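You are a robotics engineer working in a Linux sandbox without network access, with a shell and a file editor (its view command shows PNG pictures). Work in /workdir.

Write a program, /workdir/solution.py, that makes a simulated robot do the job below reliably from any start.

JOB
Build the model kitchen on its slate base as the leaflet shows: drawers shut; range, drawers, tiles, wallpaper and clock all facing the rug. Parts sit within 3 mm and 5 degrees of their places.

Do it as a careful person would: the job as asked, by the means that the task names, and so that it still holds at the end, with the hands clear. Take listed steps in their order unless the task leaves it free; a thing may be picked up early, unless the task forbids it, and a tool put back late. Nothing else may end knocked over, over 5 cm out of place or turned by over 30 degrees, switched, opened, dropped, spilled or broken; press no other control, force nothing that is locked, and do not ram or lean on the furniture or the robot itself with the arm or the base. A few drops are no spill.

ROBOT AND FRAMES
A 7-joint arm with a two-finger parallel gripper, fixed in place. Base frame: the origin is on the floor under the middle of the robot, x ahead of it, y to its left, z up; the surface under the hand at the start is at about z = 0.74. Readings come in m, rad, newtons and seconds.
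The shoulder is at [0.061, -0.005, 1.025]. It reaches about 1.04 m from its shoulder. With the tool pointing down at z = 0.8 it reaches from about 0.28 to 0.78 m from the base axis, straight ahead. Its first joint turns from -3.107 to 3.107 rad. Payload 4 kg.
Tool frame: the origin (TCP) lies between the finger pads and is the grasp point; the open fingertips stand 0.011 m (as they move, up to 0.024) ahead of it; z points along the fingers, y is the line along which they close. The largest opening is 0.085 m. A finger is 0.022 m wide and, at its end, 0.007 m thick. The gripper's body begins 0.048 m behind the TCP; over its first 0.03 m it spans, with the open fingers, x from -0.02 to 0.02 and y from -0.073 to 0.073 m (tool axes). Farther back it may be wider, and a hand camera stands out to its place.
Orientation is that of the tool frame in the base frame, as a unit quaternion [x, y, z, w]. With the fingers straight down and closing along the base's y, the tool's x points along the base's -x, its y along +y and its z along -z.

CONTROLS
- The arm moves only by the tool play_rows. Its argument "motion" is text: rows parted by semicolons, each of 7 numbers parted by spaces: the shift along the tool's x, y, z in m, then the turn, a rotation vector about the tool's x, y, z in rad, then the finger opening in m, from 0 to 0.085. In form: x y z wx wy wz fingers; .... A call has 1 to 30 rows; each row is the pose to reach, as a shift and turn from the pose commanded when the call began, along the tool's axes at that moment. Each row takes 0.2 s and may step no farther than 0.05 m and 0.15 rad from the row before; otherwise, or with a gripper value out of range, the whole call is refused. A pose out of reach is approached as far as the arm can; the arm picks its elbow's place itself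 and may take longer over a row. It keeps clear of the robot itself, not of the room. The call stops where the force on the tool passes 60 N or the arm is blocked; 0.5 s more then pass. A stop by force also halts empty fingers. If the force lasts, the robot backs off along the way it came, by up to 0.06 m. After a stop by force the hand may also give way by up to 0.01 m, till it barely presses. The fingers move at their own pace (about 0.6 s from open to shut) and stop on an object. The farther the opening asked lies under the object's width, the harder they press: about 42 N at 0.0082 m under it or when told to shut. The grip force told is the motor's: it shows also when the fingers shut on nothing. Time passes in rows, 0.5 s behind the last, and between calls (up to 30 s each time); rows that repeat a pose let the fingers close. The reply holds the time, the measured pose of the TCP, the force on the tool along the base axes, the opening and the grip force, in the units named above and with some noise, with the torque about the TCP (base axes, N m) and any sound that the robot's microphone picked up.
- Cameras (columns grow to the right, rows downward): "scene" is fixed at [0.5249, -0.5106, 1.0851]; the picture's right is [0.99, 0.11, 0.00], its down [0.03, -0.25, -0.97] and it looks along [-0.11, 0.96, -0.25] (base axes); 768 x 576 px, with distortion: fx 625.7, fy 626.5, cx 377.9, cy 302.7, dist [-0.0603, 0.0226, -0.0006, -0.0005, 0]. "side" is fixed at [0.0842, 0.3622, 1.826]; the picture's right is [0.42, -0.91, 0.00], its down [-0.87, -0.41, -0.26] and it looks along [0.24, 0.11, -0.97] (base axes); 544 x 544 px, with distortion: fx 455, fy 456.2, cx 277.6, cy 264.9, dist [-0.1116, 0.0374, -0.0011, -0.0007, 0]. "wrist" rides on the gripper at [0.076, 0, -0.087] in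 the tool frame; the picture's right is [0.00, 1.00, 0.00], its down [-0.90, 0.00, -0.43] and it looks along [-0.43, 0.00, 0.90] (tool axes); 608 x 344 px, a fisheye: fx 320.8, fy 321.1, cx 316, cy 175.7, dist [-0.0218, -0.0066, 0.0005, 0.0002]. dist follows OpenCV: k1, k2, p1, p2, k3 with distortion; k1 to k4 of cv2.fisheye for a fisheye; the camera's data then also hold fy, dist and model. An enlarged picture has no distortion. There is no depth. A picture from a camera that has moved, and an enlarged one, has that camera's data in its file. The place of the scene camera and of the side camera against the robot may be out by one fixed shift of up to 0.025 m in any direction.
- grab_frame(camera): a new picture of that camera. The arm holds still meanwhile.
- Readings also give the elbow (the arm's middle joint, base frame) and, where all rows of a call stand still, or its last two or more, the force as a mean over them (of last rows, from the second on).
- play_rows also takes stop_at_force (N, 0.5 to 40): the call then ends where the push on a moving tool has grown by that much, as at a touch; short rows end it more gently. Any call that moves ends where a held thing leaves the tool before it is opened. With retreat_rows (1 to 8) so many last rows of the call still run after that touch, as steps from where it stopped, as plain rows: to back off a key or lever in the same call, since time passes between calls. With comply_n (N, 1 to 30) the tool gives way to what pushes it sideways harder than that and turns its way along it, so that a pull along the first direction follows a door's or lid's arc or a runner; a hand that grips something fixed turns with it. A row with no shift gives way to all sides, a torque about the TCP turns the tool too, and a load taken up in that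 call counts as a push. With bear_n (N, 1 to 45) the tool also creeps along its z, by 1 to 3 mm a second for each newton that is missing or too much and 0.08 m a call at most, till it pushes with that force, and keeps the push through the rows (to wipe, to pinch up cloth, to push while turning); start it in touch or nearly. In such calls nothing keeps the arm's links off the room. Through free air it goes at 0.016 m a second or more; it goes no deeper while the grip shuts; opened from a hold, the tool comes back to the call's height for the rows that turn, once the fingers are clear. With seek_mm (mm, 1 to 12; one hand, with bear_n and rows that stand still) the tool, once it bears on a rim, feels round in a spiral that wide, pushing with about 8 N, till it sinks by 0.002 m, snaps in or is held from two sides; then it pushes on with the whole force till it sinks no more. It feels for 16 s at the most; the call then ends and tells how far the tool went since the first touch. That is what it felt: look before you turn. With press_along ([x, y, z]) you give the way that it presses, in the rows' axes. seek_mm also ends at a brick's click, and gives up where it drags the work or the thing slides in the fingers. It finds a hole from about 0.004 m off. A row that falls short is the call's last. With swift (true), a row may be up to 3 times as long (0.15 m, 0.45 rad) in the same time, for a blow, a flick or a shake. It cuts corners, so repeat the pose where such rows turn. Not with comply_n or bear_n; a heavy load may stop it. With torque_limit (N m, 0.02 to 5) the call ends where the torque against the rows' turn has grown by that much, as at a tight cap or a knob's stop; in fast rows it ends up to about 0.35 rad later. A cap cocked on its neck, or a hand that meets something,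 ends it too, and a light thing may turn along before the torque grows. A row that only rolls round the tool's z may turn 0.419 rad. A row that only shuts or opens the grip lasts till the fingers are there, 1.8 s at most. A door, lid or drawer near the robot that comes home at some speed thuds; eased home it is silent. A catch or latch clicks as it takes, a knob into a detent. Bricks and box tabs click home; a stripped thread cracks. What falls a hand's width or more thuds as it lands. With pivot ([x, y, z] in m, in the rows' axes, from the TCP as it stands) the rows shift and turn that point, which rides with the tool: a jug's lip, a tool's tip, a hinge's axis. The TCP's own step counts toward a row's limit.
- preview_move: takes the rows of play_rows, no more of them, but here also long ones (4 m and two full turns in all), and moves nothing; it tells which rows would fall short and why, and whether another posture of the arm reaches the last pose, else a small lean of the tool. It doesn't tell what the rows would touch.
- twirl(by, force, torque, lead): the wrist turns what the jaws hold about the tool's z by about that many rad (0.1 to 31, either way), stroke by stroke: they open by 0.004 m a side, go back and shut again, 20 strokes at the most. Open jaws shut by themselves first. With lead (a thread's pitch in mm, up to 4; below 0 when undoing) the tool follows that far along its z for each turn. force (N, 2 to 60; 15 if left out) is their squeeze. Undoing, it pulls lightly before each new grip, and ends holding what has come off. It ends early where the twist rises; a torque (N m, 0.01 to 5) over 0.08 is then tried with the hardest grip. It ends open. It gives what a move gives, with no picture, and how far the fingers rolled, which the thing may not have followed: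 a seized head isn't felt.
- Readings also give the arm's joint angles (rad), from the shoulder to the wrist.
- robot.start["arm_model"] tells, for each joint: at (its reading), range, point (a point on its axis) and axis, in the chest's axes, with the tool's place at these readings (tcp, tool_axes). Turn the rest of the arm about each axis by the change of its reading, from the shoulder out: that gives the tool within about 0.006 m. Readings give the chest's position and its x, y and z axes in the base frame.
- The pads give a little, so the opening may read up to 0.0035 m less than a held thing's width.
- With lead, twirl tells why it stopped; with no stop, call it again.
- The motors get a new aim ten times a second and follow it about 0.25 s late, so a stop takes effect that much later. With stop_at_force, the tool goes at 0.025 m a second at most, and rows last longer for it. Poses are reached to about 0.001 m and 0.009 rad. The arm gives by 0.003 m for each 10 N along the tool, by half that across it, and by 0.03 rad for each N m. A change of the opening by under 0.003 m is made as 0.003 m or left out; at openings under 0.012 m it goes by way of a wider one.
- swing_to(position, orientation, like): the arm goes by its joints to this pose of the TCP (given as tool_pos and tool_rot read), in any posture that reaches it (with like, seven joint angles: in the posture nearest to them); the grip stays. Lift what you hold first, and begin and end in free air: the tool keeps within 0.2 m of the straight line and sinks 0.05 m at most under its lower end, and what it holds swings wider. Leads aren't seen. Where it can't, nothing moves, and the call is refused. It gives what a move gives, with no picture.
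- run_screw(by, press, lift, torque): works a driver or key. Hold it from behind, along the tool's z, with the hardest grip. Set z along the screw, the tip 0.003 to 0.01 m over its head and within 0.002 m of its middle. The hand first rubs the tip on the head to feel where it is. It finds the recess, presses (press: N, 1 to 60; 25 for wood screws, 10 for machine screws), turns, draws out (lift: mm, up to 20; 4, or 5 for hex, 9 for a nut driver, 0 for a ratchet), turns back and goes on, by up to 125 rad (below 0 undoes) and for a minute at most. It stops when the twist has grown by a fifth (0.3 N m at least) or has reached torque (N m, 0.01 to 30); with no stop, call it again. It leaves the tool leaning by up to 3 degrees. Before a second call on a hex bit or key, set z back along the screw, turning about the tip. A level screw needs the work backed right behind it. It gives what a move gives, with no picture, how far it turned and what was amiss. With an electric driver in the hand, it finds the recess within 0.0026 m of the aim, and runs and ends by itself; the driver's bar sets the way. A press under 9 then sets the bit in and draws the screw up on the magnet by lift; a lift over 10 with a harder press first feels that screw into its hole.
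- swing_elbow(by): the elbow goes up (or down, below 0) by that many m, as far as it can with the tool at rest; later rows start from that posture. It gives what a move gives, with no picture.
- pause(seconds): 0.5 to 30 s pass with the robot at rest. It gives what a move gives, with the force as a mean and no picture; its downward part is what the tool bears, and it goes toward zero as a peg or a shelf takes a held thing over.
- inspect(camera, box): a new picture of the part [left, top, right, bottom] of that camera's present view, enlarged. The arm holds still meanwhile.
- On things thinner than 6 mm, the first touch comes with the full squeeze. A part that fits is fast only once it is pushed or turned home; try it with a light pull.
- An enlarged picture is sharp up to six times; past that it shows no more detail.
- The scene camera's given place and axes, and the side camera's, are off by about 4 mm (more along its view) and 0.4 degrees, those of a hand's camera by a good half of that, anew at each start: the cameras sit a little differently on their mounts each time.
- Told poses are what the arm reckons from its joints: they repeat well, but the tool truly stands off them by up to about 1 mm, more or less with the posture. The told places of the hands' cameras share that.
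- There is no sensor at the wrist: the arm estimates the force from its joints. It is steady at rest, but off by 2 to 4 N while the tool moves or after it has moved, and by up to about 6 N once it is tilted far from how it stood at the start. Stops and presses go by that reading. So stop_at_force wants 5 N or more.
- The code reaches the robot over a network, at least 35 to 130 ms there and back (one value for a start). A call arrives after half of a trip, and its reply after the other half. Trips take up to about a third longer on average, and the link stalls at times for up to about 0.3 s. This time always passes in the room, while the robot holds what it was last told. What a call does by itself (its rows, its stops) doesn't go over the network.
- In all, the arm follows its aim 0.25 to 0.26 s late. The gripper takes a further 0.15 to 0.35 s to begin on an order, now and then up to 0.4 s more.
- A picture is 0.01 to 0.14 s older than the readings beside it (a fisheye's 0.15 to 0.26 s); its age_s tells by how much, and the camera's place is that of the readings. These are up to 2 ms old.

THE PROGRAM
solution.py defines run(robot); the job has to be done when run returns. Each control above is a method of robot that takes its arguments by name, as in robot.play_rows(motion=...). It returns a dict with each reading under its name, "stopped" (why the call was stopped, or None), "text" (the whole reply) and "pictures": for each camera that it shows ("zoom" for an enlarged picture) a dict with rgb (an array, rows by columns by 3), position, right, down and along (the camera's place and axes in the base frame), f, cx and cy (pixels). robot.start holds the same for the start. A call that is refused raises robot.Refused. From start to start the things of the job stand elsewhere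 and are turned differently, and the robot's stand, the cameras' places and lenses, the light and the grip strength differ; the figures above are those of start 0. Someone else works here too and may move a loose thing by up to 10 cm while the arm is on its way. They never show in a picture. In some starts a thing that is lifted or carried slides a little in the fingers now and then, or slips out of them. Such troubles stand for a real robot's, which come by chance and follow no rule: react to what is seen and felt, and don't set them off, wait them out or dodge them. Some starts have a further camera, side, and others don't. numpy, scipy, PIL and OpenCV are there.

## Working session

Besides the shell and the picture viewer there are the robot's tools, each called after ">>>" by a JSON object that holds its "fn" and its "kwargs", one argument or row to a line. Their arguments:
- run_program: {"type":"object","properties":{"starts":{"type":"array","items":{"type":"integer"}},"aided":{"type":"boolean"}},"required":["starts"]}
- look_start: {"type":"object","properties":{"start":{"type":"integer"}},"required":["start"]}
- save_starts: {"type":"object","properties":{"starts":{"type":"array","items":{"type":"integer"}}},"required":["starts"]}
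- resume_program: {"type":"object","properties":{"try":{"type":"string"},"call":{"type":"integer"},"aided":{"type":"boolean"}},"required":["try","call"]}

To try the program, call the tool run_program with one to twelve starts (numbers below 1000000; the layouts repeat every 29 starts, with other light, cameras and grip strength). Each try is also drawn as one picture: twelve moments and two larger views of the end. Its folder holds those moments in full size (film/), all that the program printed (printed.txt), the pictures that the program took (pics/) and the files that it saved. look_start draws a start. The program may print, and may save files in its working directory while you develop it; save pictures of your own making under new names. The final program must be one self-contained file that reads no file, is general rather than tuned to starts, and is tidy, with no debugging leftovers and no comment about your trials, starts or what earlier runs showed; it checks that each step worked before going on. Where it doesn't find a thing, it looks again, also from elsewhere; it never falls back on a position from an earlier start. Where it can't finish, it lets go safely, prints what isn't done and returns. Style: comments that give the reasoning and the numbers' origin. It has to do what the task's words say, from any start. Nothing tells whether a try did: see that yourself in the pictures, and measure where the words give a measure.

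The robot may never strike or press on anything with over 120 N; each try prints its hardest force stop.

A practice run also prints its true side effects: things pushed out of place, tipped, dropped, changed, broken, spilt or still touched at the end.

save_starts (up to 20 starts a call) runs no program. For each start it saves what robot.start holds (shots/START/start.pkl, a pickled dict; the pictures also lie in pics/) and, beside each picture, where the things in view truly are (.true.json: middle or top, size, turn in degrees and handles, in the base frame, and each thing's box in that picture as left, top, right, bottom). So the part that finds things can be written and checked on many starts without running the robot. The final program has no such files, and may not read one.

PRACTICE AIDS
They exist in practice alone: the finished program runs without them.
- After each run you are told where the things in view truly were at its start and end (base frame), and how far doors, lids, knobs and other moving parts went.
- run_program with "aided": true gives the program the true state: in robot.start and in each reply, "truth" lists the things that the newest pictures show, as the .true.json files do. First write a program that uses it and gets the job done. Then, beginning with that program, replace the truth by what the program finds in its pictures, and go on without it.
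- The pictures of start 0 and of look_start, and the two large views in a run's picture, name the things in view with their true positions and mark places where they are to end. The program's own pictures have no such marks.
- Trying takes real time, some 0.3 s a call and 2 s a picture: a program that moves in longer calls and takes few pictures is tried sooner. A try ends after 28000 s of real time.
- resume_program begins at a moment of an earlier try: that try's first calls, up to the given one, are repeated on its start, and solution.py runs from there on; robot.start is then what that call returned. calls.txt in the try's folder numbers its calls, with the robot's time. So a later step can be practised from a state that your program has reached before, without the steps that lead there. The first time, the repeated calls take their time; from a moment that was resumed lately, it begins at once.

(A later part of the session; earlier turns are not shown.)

```bash
cd /workdir; cat src/l_job.py src/m_run.py
```

```text
# ---------------------------------------------------------------- the whole job

TRIES = 10  # for one place, counting the moves that put a fallen part right


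class Builder(PanelFitter):
    """Builds the kitchen, one place after the other, and puts right what goes wrong on the way."""

    def __init__(self, robot):
        super().__init__(robot)
        self.lost = []  # what has got away and is still to be found
        self.swung = None  # while the rack is swung forward: by which end, and its heading before

    def next_place(self):
        return next((number for number in range(len(PLACES)) if not self.part_at(number)), None)

    def behind_rack(self, thing):
        x, y, _ = apply(inv(self.world.all(RACK)[0].T), thing.centre)
        return abs(x) < 0.2 and y > 0.05 and bool(self.loose(WALL))

    def pull_rack(self, thing):
        """Swings the rack forward, so that the leaning hand gets to a part behind it."""
        group, options, choice = self.rack_group(), grasps(thing.kind, [thing.T[2, :3]], SKEWS), None
        movable = [other for other in self.loose(*PINCHES) if other is not thing]
        side = 1 if apply(inv(group[0].T), thing.centre + 0.1 * unit(SHOULDER - thing.centre))[0] > 0 else -1
        for angle in np.array([12, 18, 24]) * DEG:
            swept = [(part.shape, self.swing(side, s * angle) @ part.T) for part in group for s in (0, 0.33, 0.67, 1)]
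            if self.world.clearance(swept[3::4], 2 * MM, group + movable) < 2 * MM:
                break
            choice, self.reserved = angle, swept
            if feasible(self.world.supposing(group, self.swing(side, 0.7 * angle)), thing, thing.T, options):
                break
        if choice is None:
            raise Trouble("no room to move the rack")
        for other in movable:
            if min(gap(*body, *other.body, 5 * MM) for body in self.reserved) < 4 * MM:
                self.clear_away(other)
        heading = yaw_of(group[0].T)
        self.swing_rack(side, choice)
        self.swung = side, heading

    def return_rack(self, kind):
        """Swings the rack back once no part of that kind is behind it. If that cannot be done, it is still within its limits."""
        if not self.swung or self.held or kind is not WALL and any(map(self.behind_rack, self.loose(kind))):
            return
        (side, heading), self.swung, self.reserved = self.swung, None, []
        angle = side * wrap(yaw_of(self.world.all(RACK)[0].T) - heading)
        if abs(angle) > 4 * DEG and self.rack_hook(side, angle):
            self.swing_rack(side, angle)

    def clear_away(self, thing):
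        self.study(thing)
        if not self.stage(thing):
            self.nudge(thing)

    def blocker(self, thing, X, possible):
        """Another loose part near X that has to go to make something possible, if there is one."""
        near = sorted((other for other in self.loose(*PINCHES) if other is not thing), key=lambda other: np.linalg.norm(other.centre - X))[:4]
        count = next((k for k in range(len(near) + 1) if possible(self.world.supposing(near[:k]))), 0)
        return near[count - 1] if count else None

    def make_way(self, thing, place):
        """Does one thing towards getting a part to its place, where no single grasp does that."""
        spots, options = self.free_spots(thing, thing.kind.upright)[:1], grasps(thing.kind, [thing.T[2, :3]])
        other = self.blocker(thing, self.target(place)[:3, 3], lambda world: all(self.plan_for(thing, T, place, world) for T in spots))
        if not other and self.stage(thing, place):
            return
        other = other or self.blocker(thing, thing.centre, lambda world: feasible(world, thing, thing.T, options))
        if other:
            self.clear_away(other)
        elif self.behind_rack(thing) and not self.swung:
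            self.pull_rack(thing)
        else:
            self.nudge(thing)

    def fetch(self, place):
        """Takes a loose part for that place, with a grasp that suits the place too."""
        loose = self.loose(place.kind)
        plans = [self.plan_for(thing, thing.T, place) for thing in loose]
        costs = [plan.cost if plan else 9 + polar(thing.T)[1] for plan, thing in zip(plans, loose)]
        # What has fallen onto the base is in the way there.
        thing = loose[np.argmin([cost - 20 * self.on_base(thing) for cost, thing in zip(costs, loose)])]
        for _ in range(6):
            self.study(thing)
            plan = self.plan_for(thing, thing.T, place)
            if plan:
                log("plan", thing.kind.name, round(plan.cost, 2), plan.grasp.G[:3, 3] / MM, plan.grasp.G[:3, 2], plan.opening, plan.release)  # DEV
                self.take(thing, plan)
                return plan
            self.make_way(thing, place)
            self.return_rack(place.kind)
        raise Trouble(f"no way to take the {thing.kind.name}")

    def in_place(self, thing, T):
        return any(np.less(apart(U @ pose(thing.shape.middle), T @ pose(thing.shape.middle)), NEAR_ENOUGH).all()
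                   for U in (alike(thing.kind, thing.T) if thing.kind.turns != ROUND else [thing.T @ spin(EZ * yaw_of(inv(thing.T) @ T))]))

    def adopt(self, place):
        """A loose part that has come to rest in that place by itself, or a drawer that only needs shutting."""
        for thing in self.loose(place.kind):
            out = -(inv(self.target(place)) @ thing.T)[1, 3] * (place.kind is DRAWER)
            if -2 * MM < out < 0.035 and self.in_place(thing, self.target(place) @ flat(0, -out, 0)):
                if out > MM:
                    self.push_shut(thing, place)
                return thing
        return None

    def build(self, number):
        place = PLACES[number]
        log(f"=== {number} {place.kind.name}")  # DEV
        self.return_rack(place.kind)
        thing = self.adopt(place)
        log("adopted") if thing else None  # DEV
        if not thing and place.kind in IN_RACK:
            thing = self.held or self.fetch_panel(place)
            self.slot_in(place)
        elif not thing:
            plan, thing = self.fetch(place), self.held
            {DRAWER: self.slide_in, MANTEL: self.cap}.get(place.kind, self.seat)(place, plan)
        thing.place = number
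        D = inv(self.base.T @ place.T) @ thing.T  # DEV
        log(f"BUILT {number} {place.kind.name}", D[:3, 3] / MM, round(yaw_of(D) / DEG, 1))  # DEV

    def straighten(self, thing):
        """A panel can stay leaning in its slot. Shutting the fingers on it, or on the mantel, sets it upright."""
        T = self.base.T @ PLACES[thing.place].T
        if thing.kind is MANTEL:
            options = [(grasp.G, grasp.width) for grasp in grasps(MANTEL, [EZ], pinches=[(EY, box(12, 28, -9.9, 9.9, 5, 17.3))])]
        else:
            options = [panel_grasp(thing.kind, side, 0.016) for side in (1, -1)]
        for G, width in options:
            if self.fits_hand([T @ G, moved(T @ G, EZ * 0.05)], width + 0.016, thing):
                log("straighten", thing.kind.name)  # DEV
                self.arm.grip = width + 0.016
                self.go(moved(T @ G, EZ * 0.05))
                self.enter(T @ G, stop_at_force=TOUCH)
                self.arm.set_grip(width - 2 * MM)
                self.arm.set_grip(width + 0.016)
                self.back_out()
                return self.shift(self.part_at(PLACES[thing.place].on) if thing.kind is MANTEL else thing,
                                  self.base.T @ PLACES[PLACES[thing.place].on].T if thing.kind is MANTEL else T)
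        raise Trouble(f"no way to set the {thing.kind.name} upright")

    def survey(self):
        """Measures the model afresh from several sides. A part that is not in its place counts as loose again."""
        self.arm.tag = "survey"  # DEV
        self.arm.grip, built = WIDE_OPEN, self.built()
        spots = [(x, 0.01, 0.04) for x in (-0.085, 0, 0.085)] + [(x, 0.045, 0.14) for x in (0.06, -0.06)] * (not self.loose(TILES))
        for again in (False, True):
            views = self.looks((around(apply(self.base.T, spot), 0.04), 0.24, self.base.T[:3, :3] @ (side, -0.7, 1), 0.085, [self.base, *built])
                               for spot in spots for side in (-0.45, 0.45))
            fit = self.fit(self.base, views, reaches=(5, 4, 3) + CLOSE_FIT)
            if fit.share > SEEN:
                break
            if again:
                raise Trouble("the base does not show")
            self.find_group([self.base, *built])
        self.shift(self.base, fit.T)
        for thing in built:
            if thing.kind in (MANTEL, *IN_RACK):  # these can lean, and take along what is on them
                fit = self.fit(thing, views, reaches=(5, 4, 3) + CLOSE_FIT)
                if fit.share > SEEN and fit.length > 0.4:
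                    self.shift(thing, fit.T)
        for thing in built[::-1]:
            # What carries a part that is in its place is in its own too, and is mostly hidden.
            if not any(PLACES[other.place].on == thing.place for other in self.built()):
                self.audit(thing, views)

    def audit(self, thing, views):
        """Keeps a part as built unless the pictures clearly show it elsewhere, or nowhere."""
        place, others, turning = PLACES[thing.place], self.world.bodies(thing), thing.kind.turns != ROUND
        home = refine(thing.shape, thing.T, views, (1.5, 1, 0.8, 0.8), (0.5 * MM,) * 3 + (0.01, 0.01, 0.01 * turning), others, blur=BLUR)
        fits = [self.fit(thing, views, reaches=(6, 4, 3) + CLOSE_FIT)]
        if thing.kind is CLOCK:
            fits += [self.fit(thing, views, thing.T @ spin(EZ * np.pi))]
        if thing.kind is not DRAWER:  # it may stand on its peg
            slack = (2 * MM,) * 3 + (0.08, 0.08, 0.06 * turning)
            fits += [refine(thing.shape, moved(thing.T, EZ * place.sink), views, (3,) + CLOSE_FIT, slack, others, blur=BLUR)]
        best = max(fits, key=lambda fit: fit.share)
        D, F = (inv(self.base.T @ place.T) @ T for T in (home.T, best.T))  # DEV
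        log(f"  audit {thing.place} {thing.kind.name[:5]} {home.share:.2f} {home.length / MM:.0f}", D[:3, 3] / MM, turn_of(D) / DEG, f"best {best.share:.2f}", F[:3, 3] / MM, turn_of(F) / DEG)  # DEV
        if home.length < 0.1 or home.share > max(best.share - 0.15, 0.35):
            return
        if best.share < SEEN:
            log("AUDIT gone", thing.kind.name)  # DEV
            thing.place = None
            self.lost.append(Lost(thing, "is not in its place", True))
        elif not self.in_place(Thing(thing.kind, best.T), self.target(place)):
            log("AUDIT loose", thing.kind.name)  # DEV
            thing.T, thing.place = best.T, None

    def leaning(self):
        """The built parts that stand on or in a slot and lean out of their places."""
        return [thing for thing in self.world.things if thing.kind in (MANTEL, WALL) and thing.place is not None
                and abs(apply(inv(self.base.T @ PLACES[thing.place].T), thing.centre)[1]) > 1.5 * MM]

    def free_hand(self):
        """Gets the hand empty and clear of the things. A panel stays in it, as it cannot be put aside."""
        self.arm.pause()
        if self.held and not self.holding():
            self.held.T = self.arm.tool @ self.hold
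            log("DROPPED", self.held.kind.name, "at", apply(inv(self.base.T), self.held.centre) / MM)  # DEV
            self.lost.append(Lost(self.held, "fell", True))
            self.held = None
        if not self.held and self.arm.opening > self.arm.grip + 3 * MM:
            self.arm.set_grip(self.arm.opening + 8 * MM)
        self.back_out()
        if self.held and self.nipped:  # it is back in its slot
            self.release(self.arm.opening + PANEL_ROOM)
            self.move([self.arm.aim @ pose(EZ * -0.06)])
        self.nipped = False
        if self.held and self.held.kind in IN_RACK:
            return self.move([moved(self.arm.aim, EZ * 0.01)])
        if self.held:
            self.put_aside()
        self.move([moved(self.arm.aim, EZ * max(self.floor + 0.03 - self.arm.aim[2, 3], 0))])
        self.arm.set_grip(WIDE_OPEN)

    def let_go(self):
        """Leaves the hand empty, open and high above the table, whatever has gone before."""
        if self.holding():
            try:
                self.back_out()
                self.put_aside()
            except Trouble:
                if self.held:  # wherever it is, it is lowered until it rests on something
                    self.arm.follow([moved(self.arm.aim, EZ * (TABLE - lowest(self.load_at(self.arm.aim))))], 0.004, stop_at_force=TOUCH)
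                    self.release(self.arm.opening + 8 * MM)
        self.held = None
        self.back_out()
        self.move([moved(self.arm.aim, EZ * max(TALLEST + 0.03 - self.arm.aim[2, 3], 0))])
        self.arm.set_grip(WIDE_OPEN)

    def find_panel(self, panel):
        """A panel that has got away may still stand in the base or the rack, and have been moved with that."""
        place = next(place for place in PLACES if place.kind is panel.kind)
        rack = self.world.all(RACK)[0]
        self.world.things = [thing for thing in self.world.things if thing is not panel] + [panel]
        if apart(panel.T, self.target(place))[0] < 0.03:
            self.survey()
            fit = self.fit_slotted(panel, place, self.slant_views(panel))
        elif apart(panel.T, rack.T @ IN_RACK[panel.kind])[0] < 0.05:
            panel.T = rack.T @ IN_RACK[panel.kind]
            self.find_group(self.rack_group())
            fit = self.fit(panel, self.slant_views(panel), reaches=(8, 6, 5, 4, 3) + CLOSE_FIT)
        else:
            fit = Fit(panel.T, 0, 0)
        if fit.share > SEEN:
            panel.T = fit.T
        else:
            self.world.things.remove(panel)
            self.find_again(panel, True)

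    def recover(self):
        self.arm.tag = "recover"  # DEV
        self.free_hand()
        while self.lost and not self.held:
            thing, fallen = self.lost[0].thing, self.lost[0].fallen
            if thing is self.base or thing.place is not None:
                self.survey()
            elif thing.kind in IN_RACK:
                self.find_panel(thing)
            else:
                self.world.things = [other for other in self.world.things if other is not thing]
                self.find_again(thing, fallen)
            self.lost.pop(0)

    def build_all(self):
        """Goes on until a survey finds every part in its place. There is one before the wall too, which bars the way to the rest."""
        failures, troubled, surveyed = collections.Counter(), False, False
        while True:
            number = self.next_place()
            try:
                if troubled or self.lost:
                    self.recover()
                    if failures[number] in (3, 7) and not self.held:  # the fault may lie with what is built
                        self.survey()
                    troubled = False
                elif number in (None, len(PLACES) - 1) and not surveyed and not self.held:
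                    self.survey()
                    surveyed = not self.lost
                elif number in (None, len(PLACES) - 1) and self.leaning() and failures["leaning"] < 4 and not self.held:
                    failures["leaning"] += 1
                    self.straighten(self.leaning()[0])
                    surveyed = False
                elif number is None:
                    return
                else:
                    failures[number] += 1
                    self.build(number)
                    checkpoint(self, str(number))  # DEV
                    surveyed = False
            except Trouble as trouble:
                log("TROUBLE", trouble)  # DEV
                failures[number] += troubled or number is None
                self.lost += [trouble] * isinstance(trouble, Lost)
                troubled = True
                if failures[number] > TRIES:
                    raise


def run(robot):
    builder = Builder(robot)
    try:
        builder.take_stock()
        builder.build_all()
        print("The kitchen is built, and all its parts were measured in their places.")
    except (Trouble, robot.Refused) as trouble:
        undone = [place.kind.name for number, place in enumerate(PLACES) if not builder.part_at(number)]
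        print(f"Not finished: {trouble}. Not built in: {', '.join(undone) or 'nothing, but the last check failed'}.")
    try:
        builder.let_go()
    except (Trouble, robot.Refused) as trouble:
        print(f"The hand could not be taken clear: {trouble}.")
```

```bash
cd /workdir; cat src/g_scout.py
```

```text
# ---------------------------------------------------------------- moving about and taking stock

TALLEST = 1.015  # the leaflet's top is at 1.004
OVER_PARTS = TABLE + 0.09  # no loose part is higher than 77 mm
CARRY = TABLE + 0.008  # what slips out of the fingers should not fall far
SURE, LIKELY, POSSIBLE = 0.66, 0.5, 0.33  # grades: parts get 0.55 to 0.9, bare table and shadows under 0.45
FALLEN = 0.56, 0.54, 0.46  # the least grades of a fit in all six ways, as the search widens; chance gets up to 0.53
TOPS = BASE, RACK, CARCASS, WORKTOP, RANGE, MANTEL


def around(X, half, count=3):
    """A level square of points."""
    steps = np.linspace(-half, half, count)
    return X + np.array([(x, y, 0) for x in steps for y in steps])


class Scout:
    """Moves the hand through the free room, and finds out with its camera what stands where."""

    def __init__(self, robot):
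        self.robot, self.arm, self.world = robot, Arm(robot), World()
        self.floor = TALLEST  # the hand stays above this between tasks
        self.held, self.hold = None, None  # the thing in the fingers and its pose in the tool frame
        self.width = 0.0  # of the held thing between the pads
        self.base, self.table_tones = None, None

    def holding(self):
        """Empty fingers go on to the opening that was asked for."""
        return bool(self.held) and self.arm.opening > (self.arm.grip + self.width) / 2

    def load(self):
        openings = [self.arm.opening] if self.held or abs(self.arm.opening - self.arm.grip) < 3 * MM else [self.arm.opening, self.arm.grip]
        return [(hand(opening), np.eye(4)) for opening in openings] + ([(self.held.shape, self.hold)] if self.held else [])

    def load_at(self, T):
        return [(shape, T @ G) for shape, G in self.load()]

    def move(self, poses, **options):
        if not self.arm.follow(poses, **options):
            log("STOP", self.arm.reply["joint angles"], joints(poses[-1]), polar(poses[-1]), apart(poses[-1], self.arm.tool))  # DEV
            raise Trouble(f"the arm stopped ({self.arm.stop})")

    def go(self, goal):
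        """Takes the hand to that pose through free room; what it holds stays low where it can."""
        _, q2, q3, q4, q5, q6, _ = self.arm.reply["joint angles"]
        if not self.held and (min(q2, q4, q6) < 0 or abs(q3) > 1 or abs(q5) > 1.7):
            log("UNFOLD", self.arm.reply["joint angles"])  # DEV
            self.unfold(polar(self.arm.aim)[0])
        # A part may slide on the way, and turn by 8 degrees.
        way = self.held and self.world.low_route(self.arm.aim, goal, self.load(), CARRY, LOW_MARGIN + 0.13 * min(self.held.shape.radius, 0.1))
        log("  low way", way and (len(way), round(max(T[2, 3] for T in way) - goal[2, 3], 3))) if self.held else None  # DEV
        way = way or sum(self.world.route(self.arm.aim, goal, self.load(), self.floor), [])
        for stretch in np.array_split(way, 1 + len(way) // 9):
            self.move(stretch)
            # The arm lets its elbow drift sideways, which would cost reach.
            if abs(self.arm.reply["joint angles"][2]) > 0.35:
                before = self.arm.reply["joint angles"][2]  # DEV
                self.arm.note(self.robot.swing_elbow(by=0.2))
                log("  elbow", before, self.arm.reply["joint angles"]) if abs(before) > 0.7 or abs(self.arm.reply["joint angles"][2]) > 0.3 else None  # DEV

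    def look(self, points, far, towards=EZ, half=1.0, but=()):
        self.go(self.world.viewpoint(points, far, towards, self.arm.aim, self.floor, but))
        return self.arm.picture(points.mean(0), half)

    def looks(self, wishes):
        """Takes those of the looks that the arm can get to."""
        views = []
        for wish in wishes:
            for _ in range(2):
                try:
                    views.append(self.look(*wish))
                    break
                except Trouble as trouble:
                    log("look skipped:", trouble)  # DEV
                    if not self.arm.stop:
                        break
                    self.unfold(polar(self.arm.aim)[0])
        return views

    def unfold(self, bearing):
        """Lifts the hand and brings the arm into the posture that joints() plans with."""
        T = from_polar([bearing, 0.48, 1.1, 0, -0.3, 0])
        self.arm.follow([moved(self.arm.aim, EZ * max(TALLEST + 0.04 - self.arm.aim[2, 3], 0))])
        for _ in range(4):
            try:
                self.arm.note(self.robot.swing_to(position=T[:3, 3].tolist(), like=joints(T).tolist(),
                                                  orientation=Rotation.from_matrix(T[:3, :3]).as_quat().tolist()))
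                self.arm.aim, self.arm.stop = T, None
                return
            except self.robot.Refused:  # it is too near the robot's body to swing, so it goes part of the way by rows
                log("  swing refused")  # DEV
                self.arm.follow([between(self.arm.aim, T, 0.4)])
        raise Trouble("the arm cannot unfold")

    def find_base(self):
        """Looks for the base where the fixed camera is aimed, then ever farther to both sides."""
        scene = self.robot.start["pictures"]["scene"]
        bearing = polar(pose(scene["position"] + scene["along"] * (TABLE - scene["position"][2]) / scene["along"][2]))[0]
        self.world.add(STAND, pose(scene["position"]))
        self.unfold(bearing)
        for offset in (0, 1.1, -1.1):
            middle = np.clip(bearing + offset, -2.4, 2.4)
            spots = [from_polar([middle + aside, 0.53, TABLE, 0, 0, 0]) for aside in (-0.45, 0, 0.45)]
            views = self.looks((around(T[:3, 3], 0.1), 0.4, EZ + 0.3 * T[:3, 0]) for T in spots)
            chart = Chart(views, flat(*SHOULDER[:2], TABLE, middle) @ flat(0.15, -0.6, 0), (0.7, 1.2), cell=2.5 * MM)
            for _, place in chart.candidates(BASE.shape, BASE.upright, 2 * np.pi, 0)[:2]:
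                # The camera's mount is not known yet, so one view is fitted on its own, in all six ways.
                poses = [place @ spin(EZ * way) @ BASE.upright for way in (0, np.pi)]
                view = best_views(BASE.shape, poses[0], views, (), 1)
                T, share, _ = max((refine(BASE.shape, T, view, (6, 5, 4, 3, 2, 1.5, 1.5), (0.01,) * 3 + (0.02, 0.02, 0.05)) for T in poses),
                                  key=lambda fit: fit.share)
                if share > 0.5:
                    return flat(*T[:2, 3], TABLE + BASE_HEIGHT, yaw_of(T)), views
        raise Trouble("the base was not found")

    def calibrate(self, B, views, gazes):
        """Adds views of the base from all sides, and works out from them where the camera truly sits on the hand."""
        for far, lean, side, roll in gazes:
            R = from_polar([polar(B)[0], 0, 0, side, -lean, roll])[:3, :3]
            T = pose(B[:3, 3] - R @ (CAMERA[:3, 3] + far * SIGHT), R)
            T = moved(T, EZ * max(self.floor + 0.015 - T[2, 3], 0))
            if joints(T) is not None and self.world.clearance([(hand(WIDE_OPEN), T)], 0.02) > CRUISE_MARGIN:
                self.go(T)
                views.append(self.arm.picture(B[:3, 3], 0.16))
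        self.arm.mount[:], B, agreed = calibrate(BASE.shape, B, views)
        log("calibrated", agreed, self.arm.mount[:3, 3] / MM, turn_of(self.arm.mount) / DEG, B[:3, 3] / MM, yaw_of(B) / DEG)  # DEV
        if agreed < 4:
            raise Trouble("the views of the base do not agree")
        return B

    def fence(self, name, inward, offset):
        self.world.fences[name] = self.base.T[:3, :3] @ inward, apply(self.base.T, -np.multiply(inward, offset))

    def take_stock(self):
        """Finds the tall things from high up, looks behind them, and then finds the loose parts."""
        B, views = self.find_base()
        self.base = self.world.add(BASE, self.calibrate(B, views, [(0.35, 0, 0, roll) for roll in (1.3, 2.6, -1.3, -2.6)]))
        B = pose((*self.base.T[:2, 3], TABLE), self.base.T[:3, :3])
        # The kit lies within half a metre of the base; the room beyond that is never looked at.
        self.fence("left", EX, 0.59)
        self.fence("right", -EX, 0.59)
        self.fence("back", -EY, 0.3)
        area = B @ flat(-0.6, -0.21, 0), (1.14, 0.62)
        row = (-0.45, -0.27, -0.09, 0.09, 0.27, 0.43)
        spots = [(x, -0.04, 0) for x in row] + [(x, 0.2, 0) for x in row[::-1]] + [(x, 0.22, 0.1) for x in (-0.3, -0.05, 0.25)]
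        views += self.looks((around(apply(B, spot), 0.08), 0.36, EZ - 8 * spot[2] * B[:3, 1]) for spot in spots)
        chart = Chart(views, *area, self.world.bodies(), 2 * MM)
        self.table_tones = np.median(chart.tones[chart.seen], 0)
        for kind in (FULL_RACK, LEAFLET):
            found = sightings(kind, chart, self.table_tones, self.world.bodies(), 6, facing=SHOULDER)
            log(kind.name, [(round(g, 2), apply(inv(B), T[:3, 3])[:2] / MM) for g, T in found])  # DEV
            if not found or found[0][0] < POSSIBLE:
                raise Trouble(f"the {kind.name} was not found")
            if kind is FULL_RACK:
                for part, T in {RACK: np.eye(4), **IN_RACK}.items():
                    self.world.add(part, found[0][1] @ T)
            else:  # its foot stands on the table, so the room's wall is no nearer than that
                self.fence("back", -EY, apply(inv(B) @ self.world.add(kind, found[0][1]).T, kind.shape.corners)[:, 1].max())
        self.floor = OVER_PARTS
        # Only views from another distance tell a shift of the camera from a tilt.
        self.base.T = self.calibrate(self.base.T, views, [(0.19, 0, 0, roll) for roll in (0, 1.4, 2.8, -1.4, -2.8)])
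        views += self.look_behind(views, apply(B, [(x, y, 0.01) for x in np.arange(-0.48, 0.43, 0.02) for y in np.arange(-0.16, 0.39, 0.02)]))
        self.arm.tag = "examine"  # DEV
        self.find(STOCK, Chart(views, *area, self.world.bodies()))
        for _ in range(2):
            if all(self.missing(kind) <= 0 for kind in STOCK if kind not in (NUT, HINGE)):
                break
            self.find(STOCK, self.chart(self.comb(*self.whole_table()), *self.whole_table()))
        # What things stand on is table, and a table is convex.
        feet = np.vstack([apply(T, shape.corners) for shape, T in self.world.bodies(*self.world.all(STAND))])
        self.world.table = ConvexHull(feet[feet[:, 2] < TABLE + 0.01, :2]).equations

    def look_behind(self, views, points):
        """Further views of those points that fewer than two views show."""
        bodies, more = self.world.bodies(), []
        points = np.array([X for X in points if not misplaced(VASE.shape, pose(X), bodies)])
        shown = sum(view.shows(points, bodies, 20) & (np.linalg.norm(points - view.eye, axis=1) < 0.55) for view in views)
        for _ in range(6):
            missed = points[shown < 2]
            near = np.linalg.norm(missed[:, None] - missed, axis=2) < 0.09
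            if not len(missed) or near.sum(1).max() < 6:
                break
            patch = missed[near[near.sum(1).argmax()]]
            aside = unit(self.world.random.normal(size=3))
            for view in self.looks([(patch, 0.28, EZ + 0.3 * aside)]):
                more.append(view)
                shown = shown + view.shows(points, bodies, 20)
            shown = shown + 0.5 * (np.linalg.norm(points - patch.mean(0), axis=1) < 0.09)  # gives up on what stays hidden
        return more

    def comb(self, corner, size):
        """Fresh views of an area from close by, each from a side of its own."""
        xs, ys = (np.linspace(0, s, 2 * int(np.ceil(s / 0.17)) + 1)[1::2] for s in size)
        spots = [apply(corner, (x, y, 0.01)) for k, y in enumerate(ys) for x in xs[::1 - 2 * (k % 2)]]
        spots = [X for X in spots if not misplaced(VASE.shape, pose(X), [thing.body for thing in self.world.all(LEAFLET)])] or spots
        spots *= 3 if len(spots) == 1 else 1
        sides = [turn(EZ * a) @ EX for a in self.world.random.uniform(0, 7) + 2.2 * np.arange(len(spots))]
        return self.looks((around(X, 0.07), 0.26, EZ + 0.3 * side) for X, side in zip(spots, sides))

    def chart(self, views, corner, size, level=TABLE):
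        taller = [(shape, T) for shape, T in self.world.bodies() if level == TABLE or apply(T, shape.corners)[:, 2].max() > level + 8 * MM]
        return Chart(views, corner @ flat(-0.03, -0.03, level - TABLE), np.add(size, 0.06), taller, 1.2 * MM)

    def whole_table(self):
        return self.base.T @ flat(-0.52, -0.19, -BASE_HEIGHT), (0.96, 0.58)

    def missing(self, kind):
        return STOCK.get(kind, 1) - len(self.world.all(kind))

    def find(self, kinds, chart):
        """Adds what is missing of these kinds to the world, after a closer look where there is doubt."""
        for kind in kinds:
            if self.missing(kind) <= 0:
                continue
            for grade, T in sightings(kind, chart, self.table_tones, self.world.bodies(), self.missing(kind) + 4):
                if self.missing(kind) <= 0 or grade < POSSIBLE or misplaced(kind.shape, T, self.world.bodies()):
                    continue
                first = grade  # DEV
                seen = kind
                if kind in (NUT, HINGE):
                    if grade < 0.45:
                        continue
                elif grade < SURE or kind is LID:
                    grade, seen, T = self.examine(kind, T)
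                log(f"{kind.name} {first:.2f} -> {seen.name} {grade:.2f}", apply(inv(self.base.T), T[:3, 3])[:2] / MM)  # DEV
                if grade > LIKELY or seen in (NUT, HINGE) and grade > 0.4:
                    self.world.add(seen, T)

    def examine(self, kind, T):
        """Looks at a doubtful find from close by; returns the grade, kind and pose that suit it best."""
        X, radius, bodies = apply(T, kind.shape.middle), kind.shape.radius, self.world.bodies()
        aside = np.cross(EZ, unit(X - SHOULDER))
        views = self.looks((around(X, radius / 2), 0.2 + radius, EZ + side * aside, radius + 0.04) for side in (-0.3, 0.3))
        chart = Chart(views, pose((*(X[:2] - radius - 0.025), TABLE)), (2 * radius + 0.05,) * 2, bodies, MM)
        rivals = [rival for rival in STOCK if self.missing(rival) > 0 and 0.6 < rival.shape.radius / radius < 1.6]
        found = [(grade, rival, U) for rival in rivals for grade, U in sightings(rival, chart, self.table_tones, bodies, 2)]
        return max(found, key=lambda find: find[0], default=(0, kind, T))

    def hunt(self, kind, views, corner, size, ruled_out, hints):
        """The grade and pose of a fallen thing in the views: on any of its sides, on the table or on top of something."""
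        shape, bodies, middle, found = kind.shape, self.world.bodies(), apply(corner, (*np.divide(size, 2), 0)), [(LIKELY, T) for T in hints]
        tops = [apply(thing.T, thing.shape.solids[0])[:, 2].max() for thing in self.world.things
                if thing.kind in TOPS and np.linalg.norm(thing.centre - middle) < thing.shape.radius + np.linalg.norm(size) / 2]
        for level in [TABLE, *{round(top / LAYER): top for top in tops}.values()]:
            chart = self.chart(views, corner, size, level)
            found += [find for rest in kind.rests for find in sightings(kind, chart, self.table_tones, bodies, 2, rest)]
        found, best = [(grade, apply(T, shape.middle), T) for grade, T in sorted(found, key=lambda find: -find[0])], (0, None)
        for _ in range(3):
            found = [find for find in found if all(np.linalg.norm(find[1] - X) > 0.015 for X in ruled_out)]
            if not found or found[0][0] < 0.8 * POSSIBLE or best[0] > SURE:
                break
            X, turned = found[0][1], self.world.random.uniform(0, 7)
            first = len(SAVED)  # DEV
            close = self.looks((around(X, shape.radius / 2), 0.15 + shape.radius, EZ + 0.45 * turn(EZ * (turned + 2.1 * k)) @ EX, shape.radius + 0.03)
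                               for k in range(3))
            seeds = [T for _, Y, T in found if np.linalg.norm(Y - X) < shape.radius][:5]
            grade, T = settle(kind, seeds, close, self.table_tones, bodies)
            # A fit just where the thing was last thought to be is hardly chance.
            expected = any(np.linalg.norm(apply(T, shape.middle) - apply(U, shape.middle)) < 3 * MM and T[2, :3] @ U[2, :3] > 0.99 for U in hints)
            grade = max(grade, (grade + found[0][0]) / 2) + 0.12 * expected
            log(f"hunt#{first} {kind.name} {found[0][0]:.2f} -> {grade:.2f}", apply(inv(self.base.T) @ T, shape.middle) / MM, "up", T[2, :3])  # DEV
            for entry in SAVED[first:]:  # DEV
                entry["fits"] = [(kind.name, T)]  # DEV
            best = max(best, (grade, T), key=lambda entry: entry[0])
            ruled_out.append(X)
        return best

    def find_again(self, thing, fallen):
        """Finds a part that has got away: round where it was last, farther off, then all over the table."""
        kind, X, ruled_out, best = thing.kind, thing.centre, [], (0, None)
        wanted = self.missing(kind) - 1
        halves = [0.06 + kind.shape.radius, 0.14 + kind.shape.radius][1 - fallen:]
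        areas = [(pose((X[0] - half, X[1] - half, TABLE)), (2 * half, 2 * half)) for half in halves] + [self.whole_table()]
        for area, enough in zip(areas, FALLEN[-len(areas):]):
            views = self.comb(*area)
            if not fallen and kind in STOCK:
                self.find([kind], self.chart(views, *area))
                if self.missing(kind) <= wanted:
                    return
            best = max(best, self.hunt(kind, views, *area, ruled_out, [thing.T]), key=lambda entry: entry[0])
            if best[0] > enough:
                self.world.add(kind, best[1])
                return
        raise Trouble(f"the {kind.name} is nowhere to be seen")

    def find_group(self, things):
        """Finds again things that have been moved as one, on the table; the first carries the others."""
        first, X = things[0], things[0].centre
        solids = [apply(inv(first.T) @ thing.T, solid) / MM for thing in things for solid in thing.shape.solids]
        kind = BASE if first.kind is BASE else Kind("group", Shape(solids, step=6), FULL_RACK.colours)
        area, others = (pose((X[0] - 0.27, X[1] - 0.27, TABLE)), (0.54, 0.54)), self.world.bodies(*things)
        self.floor = TALLEST
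        try:
            views = self.looks((around(X + shift, 0.08), 0.36, EZ, 1.0, things) for shift in around(np.zeros(3), 0.1, 2))
        finally:
            self.floor = OVER_PARTS
        found = sightings(kind, Chart(views, *area, others, 2 * MM), self.table_tones, others, 4, facing=SHOULDER)
        log("group", first.kind.name, [(round(g, 2), (T[:3, 3] - first.T[:3, 3]) / MM) for g, T in found])  # DEV
        if not found or found[0][0] < POSSIBLE:
            raise Trouble(f"the {first.kind.name} is nowhere to be seen")
        # A long thing fits nearly as well when shifted along itself, so nearness counts too.
        D = max(found, key=lambda find: find[0] - min(2 * apart(find[1], first.T)[0], 0.1))[1] @ inv(first.T)
        for thing in things:
            thing.T = D @ thing.T
```

```bash
cd /workdir; cat src/i_hand.py
```

```text
# ---------------------------------------------------------------- taking and setting down

SQUEEZE = 9 * MM  # under a part's width; gives the hardest grip
TOUCH = 8.0  # N; the estimate of the force wanders by 4 N while the arm moves
SEEN = 0.5  # share of its edges that must show of a thing; chance gives up to 0.45
LIFT = EZ * 0.01
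GRAZE = 1.5 * MM  # the hand's shape is drawn about that much too large
NUDGING_PRESS = 2 * MM  # by which the arm is sprung: about 3.5 N
CLOSE_FIT = (2.5, 2, 1.5, 1, 0.8, 0.8)


class Lost(Trouble):
    """A thing is not where it was thought to be."""

    def __init__(self, thing, how, fallen=False):
        super().__init__(f"the {thing.kind.name} {how}")
        self.thing, self.fallen = thing, fallen


def traced(shape, T, view, others):
    """A copy of the shape with just those edges that this picture shows, exactly where it shows them.

    Fitted to a later picture, it tells how the thing has moved free of the model's own errors.
    """
    i, _, normal, offset, weight, _ = view.match(shape, T, 0.8 * MM, others)
    trace = copy.copy(shape)
    trace.p, trace.sharp, trace.planes = shape.p.copy(), np.zeros(len(shape.p), bool), []
    trace.p[i] += (normal * offset[:, None]) @ T[:3, :3]
    trace.sharp[i] = weight > 0.3
    return trace


def pad_slack(hold, shift, twist):
    """Slack (see refine) of a held thing, which can only slide and turn between the pads."""
    axis = np.abs(hold[1, :3])
    return np.r_[shift * np.sqrt(np.maximum(1 - axis ** 2, 0)) + 0.2 * MM * axis, twist * axis + 0.002]


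class Handler(Scout):
    """Takes things, carries them and sets them down, checking each step with the wrist camera."""

    def __init__(self, robot):
        super().__init__(robot)
        self.trace = None  # the held thing's edges as they were last seen
        self.reserved = []  # shapes, with their poses, that nothing may be put aside into
        self.way_back = []  # the poses by which the hand came in among the things

    def picture(self, X, half):
        view = self.arm.picture(X, half)
        if self.held:
            view.blockers.append((self.held.shape, view.tool @ self.hold))
        return view

    def view_of(self, thing, margin=0.012):
        return self.picture(thing.centre, min(thing.shape.radius + margin, 0.12))

    def fit(self, thing, views, T=None, reaches=CLOSE_FIT):
        """Measures a thing whose height is known. A panel stands in a slot, where it can lean."""
        if not views:
            raise Trouble(f"no view of the {thing.kind.name}")
        T = thing.T if T is None else T
        slack, poses = level_slack(T, 3 * MM, 0.06 * (thing.kind.turns != ROUND or abs(T[2, 2]) < 0.9)), [T]
        if thing.kind in IN_RACK:
            slack, poses = (2 * MM, 0.5 * MM, 0, 0.01, 0, 0.005), [T] + [T @ spin(EX * (lean * DEG - T[2, 1])) for lean in range(-4, 5)]
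        fit = max((refine(thing.shape, U, views, reaches, slack, self.world.bodies(thing), blur=BLUR) for U in poses), key=lambda fit: fit.share)
        log(f"  fit#{len(SAVED) - 1} {thing.kind.name} {fit.share:.2f} {fit.length / MM:.0f}", (fit.T[:3, 3] - T[:3, 3]) / MM, f"{yaw_of(fit.T @ inv(T)) / DEG:.1f}", f"lean {fit.T[2, 1] / DEG:.2f}" if thing.kind in IN_RACK else "")  # DEV
        SAVED[-1].setdefault("fits", []).append((thing.kind.name, fit.T))  # DEV
        return fit

    def marked(self, thing, T, views):
        """The share of the thing's front and back marks that show as they should at that pose."""
        share = refine(thing.kind.marks, T, views, (0.8,), level_slack(T, 0.2 * MM, 0), self.world.bodies(thing)).share
        log(f"  marks {share:.2f}") if thing.kind.turns == 1 else None  # DEV
        return share

    def study(self, thing):
        """Measures a loose thing and its neighbours from two sides, which also tells its front from its back."""
        shape, front = thing.shape, -thing.T[:3, 1] if thing.kind.turns == 1 else np.cross(EZ, unit(thing.centre - SHOULDER))
        self.arm.tag = "study"  # DEV
        views = self.looks((around(thing.centre, shape.radius / 2), 0.17 + shape.radius, EZ + side * front, shape.radius + 0.04, [thing])
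                           for side in (0.6, -0.6))
        poses = [thing.T] + [about(thing.centre, EZ * np.pi) @ thing.T] * (thing.kind.turns == 1)
        fits = [self.fit(thing, views, T, (4, 3) + CLOSE_FIT) for T in poses]
        fit = max(fits, key=lambda fit: self.marked(thing, fit.T, views) + fit.share)
        if fit.share < SEEN:
            raise Lost(thing, "has been moved")
        thing.T = fit.T
        for other in self.world.things:
            if other is not thing and other.kind in STOCK and other.place is None and np.linalg.norm(other.centre - thing.centre) < 0.11:
                fit = self.fit(other, views)
                if fit.share > 0.65 and fit.length > 5 * other.shape.radius:
                    other.T = fit.T

    def enter(self, T, **options):
        """A straight move in among the things, noted so that it can be undone."""
        self.way_back.append(self.arm.aim)
        self.move([T], **options)

    def back_out(self):
        while self.way_back:
            self.move([self.way_back.pop()], stride=0.02)

    def reach_for(self, thing, plan):
        """Brings the open fingers round the thing, looking at it again from each step on the way."""
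        G, thing.T, views = plan.grasp.G, plan.source, []
        self.arm.tag = "take"  # DEV
        self.arm.grip = plan.opening
        self.go(moved(thing.T @ G, STRAIGHT_UP[-1]))
        above = apply(thing.T, thing.shape.corners)[:, 2].max() + 8 * MM - lowest([(hand(plan.opening), thing.T @ G)])
        for height in (min(above, 0.055), 0, None):
            views.append(self.view_of(thing))
            last = self.fit(thing, views[-1:])
            if last.share < SEEN or apart(last.T, thing.T)[0] > 3 * MM:
                raise Lost(thing, "has been moved")
            thing.T = self.fit(thing, views).T
            if height is not None:
                self.enter(moved(thing.T @ G, EZ * height), **({} if height else {"stop_at_force": TOUCH}))

    def take(self, thing, plan):
        grasp = plan.grasp
        self.reach_for(thing, plan)
        self.arm.set_grip(grasp.width - SQUEEZE)
        log("  gripped", round(self.arm.opening / MM, 1), grasp.width / MM, self.arm.reply["grasp_force"], self.arm.force)  # DEV
        if not -3.5 * MM < self.arm.opening - grasp.width < 3.5 * MM + 0.04 * abs(grasp.skew):
            raise Lost(thing, "is not in the fingers", True)
        hold = inv(aligned(grasp).G)
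        if not grasp.skew:  # it still stands on the table, which fixes its height and tilt
            view = self.view_of(thing)
            fit = self.fit(thing, [view])
            if fit.share < SEEN:
                raise Lost(thing, "has tipped in the fingers", True)
            hold = inv(view.tool) @ fit.T
        self.world.things.remove(thing)
        self.held, self.hold, self.width, self.way_back, self.trace = thing, hold, grasp.width, [], None
        on_pegs = lowest([thing.body]) > TABLE + 5 * MM
        self.move([moved(self.arm.aim, LIFT * (1 + abs(grasp.skew) + on_pegs))])
        if grasp.skew:
            view = self.held_view()
            self.hold = self.seek_hold(thing.shape, view, hold, (-8, -4, 0, 4), 0.04).T
        self.trace = traced(thing.shape, view.tool @ self.hold, view, self.world.bodies())

    def held_view(self):
        shape = self.held.shape
        view = self.arm.picture(apply(self.arm.tool @ self.hold, shape.middle), min(shape.radius + 0.012, 0.12))
        if not self.holding():
            raise Trouble(f"the {self.held.kind.name} has slipped out of the fingers")
        return view

    def seek_hold(self, shape, view, hold, slides, rocking=0.0):
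        """The best fit in the tool frame, after sliding by about one of `slides` (mm) and turning either way."""
        twists = spaced(15 * DEG, min(5 * DEG, 4 * MM / shape.radius))
        tries = [moved(spin(EY * twist) @ hold, EZ * slide * MM) for slide in slides for twist in twists[np.argsort(np.abs(twists))]]
        slack, others = pad_slack(hold, 2 * MM, 0.04) + rocking * np.r_[0.02 * np.abs(hold[1, :3]), np.abs(hold[0, :3])], self.world.bodies()
        fit = max((refine(shape, view.tool @ T, [view], (2, 1.5, 1, 0.6, 0.4, 0.4), slack, others) for T in tries), key=lambda fit: fit.share)
        SAVED[-1].setdefault("fits", []).append((self.held.kind.name, fit.T))  # DEV
        return fit._replace(T=inv(view.tool) @ fit.T)

    def check_hold(self):
        """Notices whether the held thing has slid in the fingers, and by how much."""
        view = self.held_view()
        still = refine(self.trace, view.tool @ self.hold, [view], (0.4,), pad_slack(self.hold, 0.1 * MM, 0.001), self.world.bodies())
        log(f"  held#{len(SAVED) - 1} {still.share:.2f}")  # DEV
        if still.share < 0.6:
            slid = self.seek_hold(self.trace, view, self.hold, np.arange(-5, 13, 2.5))
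            if slid.share > max(still.share + 0.15, 0.6):
                D = slid.T @ inv(self.hold)  # DEV
                log(f"SLID {slid.share:.2f}", D[:3, 3] / MM, turn_of(D) / DEG)  # DEV
                self.hold = slid.T
            elif still.share < 0.45:
                self.trace, self.hold = None, moved(self.hold, EZ * 0.01)  # it may hang lower than it did
                raise Trouble(f"the {self.held.kind.name} does not show in the fingers")

    def steer(self, T, **options):
        """Moves the held thing to that pose, counting from where it is measured to be."""
        now = self.arm.tool @ self.hold
        small = apart(now, T)[1] < 0.008  # the arm would leave out such a turn
        aim = moved(self.arm.aim, T[:3, 3] - now[:3, 3]) if small else T @ inv(self.hold)
        self.mind_hand(aim)
        self.enter(aim, **options)

    def mind_hand(self, T):
        """A part that has slid in the fingers can call for a pose of the hand that was not planned for."""
        body = [(hand(self.arm.opening), T)]
        if min(lowest(body) - TABLE, self.world.clearance(body, 0)) < -GRAZE:
            raise Trouble(f"the {self.held.kind.name} sits too badly in the fingers")

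    def square_up(self, T):
        """Steers to that pose with the last half degree put right too, by turning farther off and back."""
        for _ in range(2):
            w = turn_of(inv(T) @ self.arm.tool @ self.hold) * [1, 0, 1]
            if np.linalg.norm(w) > 0.004:
                self.steer(T @ spin(unit(w) * 0.025))
            self.steer(T)

    def error(self, T):
        """How far the held thing is from that pose."""
        return (self.arm.tool @ self.hold)[:3, 3] - T[:3, 3]

    def feel_in(self, T, depth, offsets):
        """Lowers the held thing to T, `depth` under the rim of its socket; if it stands on that, it hops to the next offset.

        The arm is soft, so it presses with 15 N at most.
        """
        up = self.arm.aim
        down = moved(up, -self.error(T) - EZ * 0.5 * MM)
        self.mind_hand(moved(down, EZ * depth / 3))
        self.way_back.append(up)
        for k, offset in enumerate(offsets):
            hop = [moved(up, offsets[k - 1]), moved(up, offset)] if k else []
            self.move(hop + [moved(down, offset)], stride=0.004, pressing=True)
            self.arm.pause()
            log("  feel", offset / MM, self.error(T) @ T[:3, :3] / MM, self.arm.force)  # DEV
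            if self.error(T)[2] < depth / 2:
                return
        raise Trouble(f"the {self.held.kind.name} does not go into its place")

    def release(self, opening):
        thing, self.held = self.held, None
        thing.T = self.arm.tool @ self.hold
        self.world.things.append(thing)
        self.arm.set_grip(opening)

    def rise(self, thing):
        """Lifts the open hand off the thing; returns views of it from on the way."""
        views, self.way_back = [], []
        for height in (0.035, 0.05):
            self.move([moved(self.arm.aim, EZ * height)])
            views.append(self.view_of(thing))
        return views

    def withdraw(self, thing, T):
        """Takes the hand away, and measures how the thing has come to rest."""
        fit = self.fit(thing, self.rise(thing), T, (4, 3) + CLOSE_FIT)
        if fit.share < SEEN:
            raise Lost(thing, "did not stay where it was put", True)
        thing.T = fit.T

    def set_down(self, T, opening):
        thing = self.held
        self.arm.tag = "stage"  # DEV
        self.go(moved(T @ inv(self.hold), EZ * 0.025))
        for height in (0.012, 0.005):
            self.check_hold()
            self.steer(moved(T, EZ * height))
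        self.steer(T, pressing=True, stride=0.005)
        self.arm.pause()
        log("  lowered", self.error(T) / MM, self.arm.force)  # DEV
        self.release(opening)
        self.withdraw(thing, T)

    def let_down(self, T):
        """Lowers the hand from that pose until it, or what it holds, touches the table, and lets go."""
        thing, opening = self.held, min(self.arm.opening + 0.012, WIDE_OPEN)
        log("let down", thing.kind.name)  # DEV
        self.go(T)
        down = lowest([(hand(opening), T), (hand(self.arm.opening), T)]) - TABLE - TIP_CLEARANCE
        self.arm.follow([moved(T, EZ * -down)], 0.002, stop_at_force=TOUCH)
        self.release(opening)
        self.way_back = []
        self.move([moved(self.arm.aim, EZ * 0.06)])
        raise Lost(thing, "has been let down as it hung", True)

    def free_spots(self, thing, rest):
        """Places on the table with room for the thing, the roomiest and handiest first; its front faces the robot."""
        found = []
        for x, y in itertools.product(np.arange(-0.4, 0.4, 0.02), np.arange(-0.16, 0.2, 0.02)):
            X = apply(self.base.T, (x, y, -BASE_HEIGHT))
            T = flat(*X, polar(pose(X))[0] - np.pi / 2) @ rest
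            if self.world.inland(apply(T, thing.shape.corners)).min() > 0:
                room = self.world.clearance([(thing.shape, T)], 0.04, [thing])
                if room > 8 * MM and all(gap(thing.shape, T, *body, 0.02) >= 0.02 for body in self.reserved):
                    room += 0.4 * gap(thing.shape, T, *self.base.body, 0.08)  # the hand works round the base
                    found.append((abs(polar(T)[1] - 0.52) + 0.2 * np.linalg.norm(X - thing.centre) - 10 * room, T))
        spots = []
        for _, T in sorted(found, key=lambda entry: entry[0]):
            if len(spots) < 5 and all(apart(T, other)[0] > 0.05 for other in spots):
                spots.append(T)
        return spots

    def nudge(self, thing):
        """Drags a thing that leaves the fingers no room into the open, by pressing their shut tips on its top."""
        def room(shift, rise, limit):
            return self.world.clearance([(thing.shape, moved(thing.T, shift + EZ * rise))], limit, [thing])

        shifts = [turn(EZ * a) @ EX * 0.035 for a in self.world.random.uniform(0, 1) + np.arange(12) * np.pi / 6]
        blocked = min(room(0, 3 * MM, 3 * MM), 0) - 1.5 * MM
        shifts = [shift for shift in shifts if all(room(s * shift, 3 * MM, 3 * MM) > blocked for s in (0.2, 0.4, 0.7, 1))]
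        shifts.sort(key=lambda shift: -room(shift / 2, 0.015, 0.015) - room(shift, 0.015, 0.015) - min(self.world.inland(thing.centre + shift), 0.05))
        top = np.r_[thing.centre[:2], apply(thing.T, thing.shape.corners)[:, 2].max() + 6 * MM]
        for shift, k in itertools.product(shifts[:4], np.argsort(np.hypot(GAZES[:, 3], GAZES[:, 4]))[:700]):
            R = turn(EZ * polar(thing.T)[0]) @ GAZE_AXES[k]
            T = pose(top - R[:, 2] * fingertip(0), R)
            if joints(T) is None or self.world.clearance([(hand(0), T)], 3 * MM, [thing]) < 2 * MM:
                continue
            while (space := gap(hand(0), T, *thing.body, 0.01)) > 0.2 * MM and lowest([(hand(0), T)]) > TABLE:
                T = moved(T, EZ * -space)
            T = moved(T, EZ * -NUDGING_PRESS)
            way = [moved(T, d) for d in (EZ * 0.05, EZ * 0.015, 0, shift / 2, shift, shift + EZ * 0.05)]
            hands = [(hand(0), U) for U in way]
            if all(joints(U) is not None for U in way) and lowest(hands) > TABLE + MM and self.world.clearance(hands, 2 * MM, [thing]) > 1.2 * MM:
                log("nudge", thing.kind.name, shift / MM, R[:, 2])  # DEV
                self.arm.grip = 0.0
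                self.go(way[0])
                self.move(way[1:2])
                self.move(way[2:5], stride=0.004, pressing=True)
                self.move(way[5:])
                thing.T = moved(thing.T, shift)
                raise Lost(thing, "has been nudged", True)
        raise Trouble(f"no way to take the {thing.kind.name}")

    def put_aside(self):
        """Sets the held thing down on the table: the right way up if that can be done, else as it hangs in the fingers."""
        thing, grasp = self.held, Grasp(0, inv(self.hold), None, self.arm.opening, (), 0)
        thing.T, yaws = self.arm.tool @ self.hold, np.array([0, 1, -1, 2, -2, 3, -3, 4]) * np.pi / 4
        rest = max(thing.kind.rests, key=lambda rest: rest[2, :3] @ thing.T[2, :3] + 0.5 * rest[2, 2])
        spots = self.free_spots(thing, rest)
        for spot in spots if self.trace else ():
            poses = [about(spot[:3, 3], EZ * yaw) @ spot for yaw in yaws]
            poses = [T for T in poses if self.world.clearance([(thing.shape, T)], 0.01) > 5 * MM]
            _, T, opening = easiest(self.world, thing, poses, grasp, grasp.width + np.array([0.012, 0.006]), STRAIGHT_UP)
            if T is not None:
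                return self.set_down(T, opening)
        for yaw, spot in itertools.product(yaws, spots):
            T = about(spot[:3, 3], EZ * yaw) @ moved(self.arm.tool, spot[:3, 3] - thing.centre)
            T = moved(T, EZ * (TABLE - lowest(self.load_at(T))))
            bodies = [body for rise in (0, 0.03, 0.06) for body in self.load_at(moved(T, EZ * rise))]
            if strain(T) + strain(moved(T, EZ * 0.06)) < np.inf and self.world.clearance(bodies, 0.012) > 0.01:
                return self.let_down(moved(T, EZ * 0.02))
        raise Trouble(f"no room to set the {thing.kind.name} down")
```

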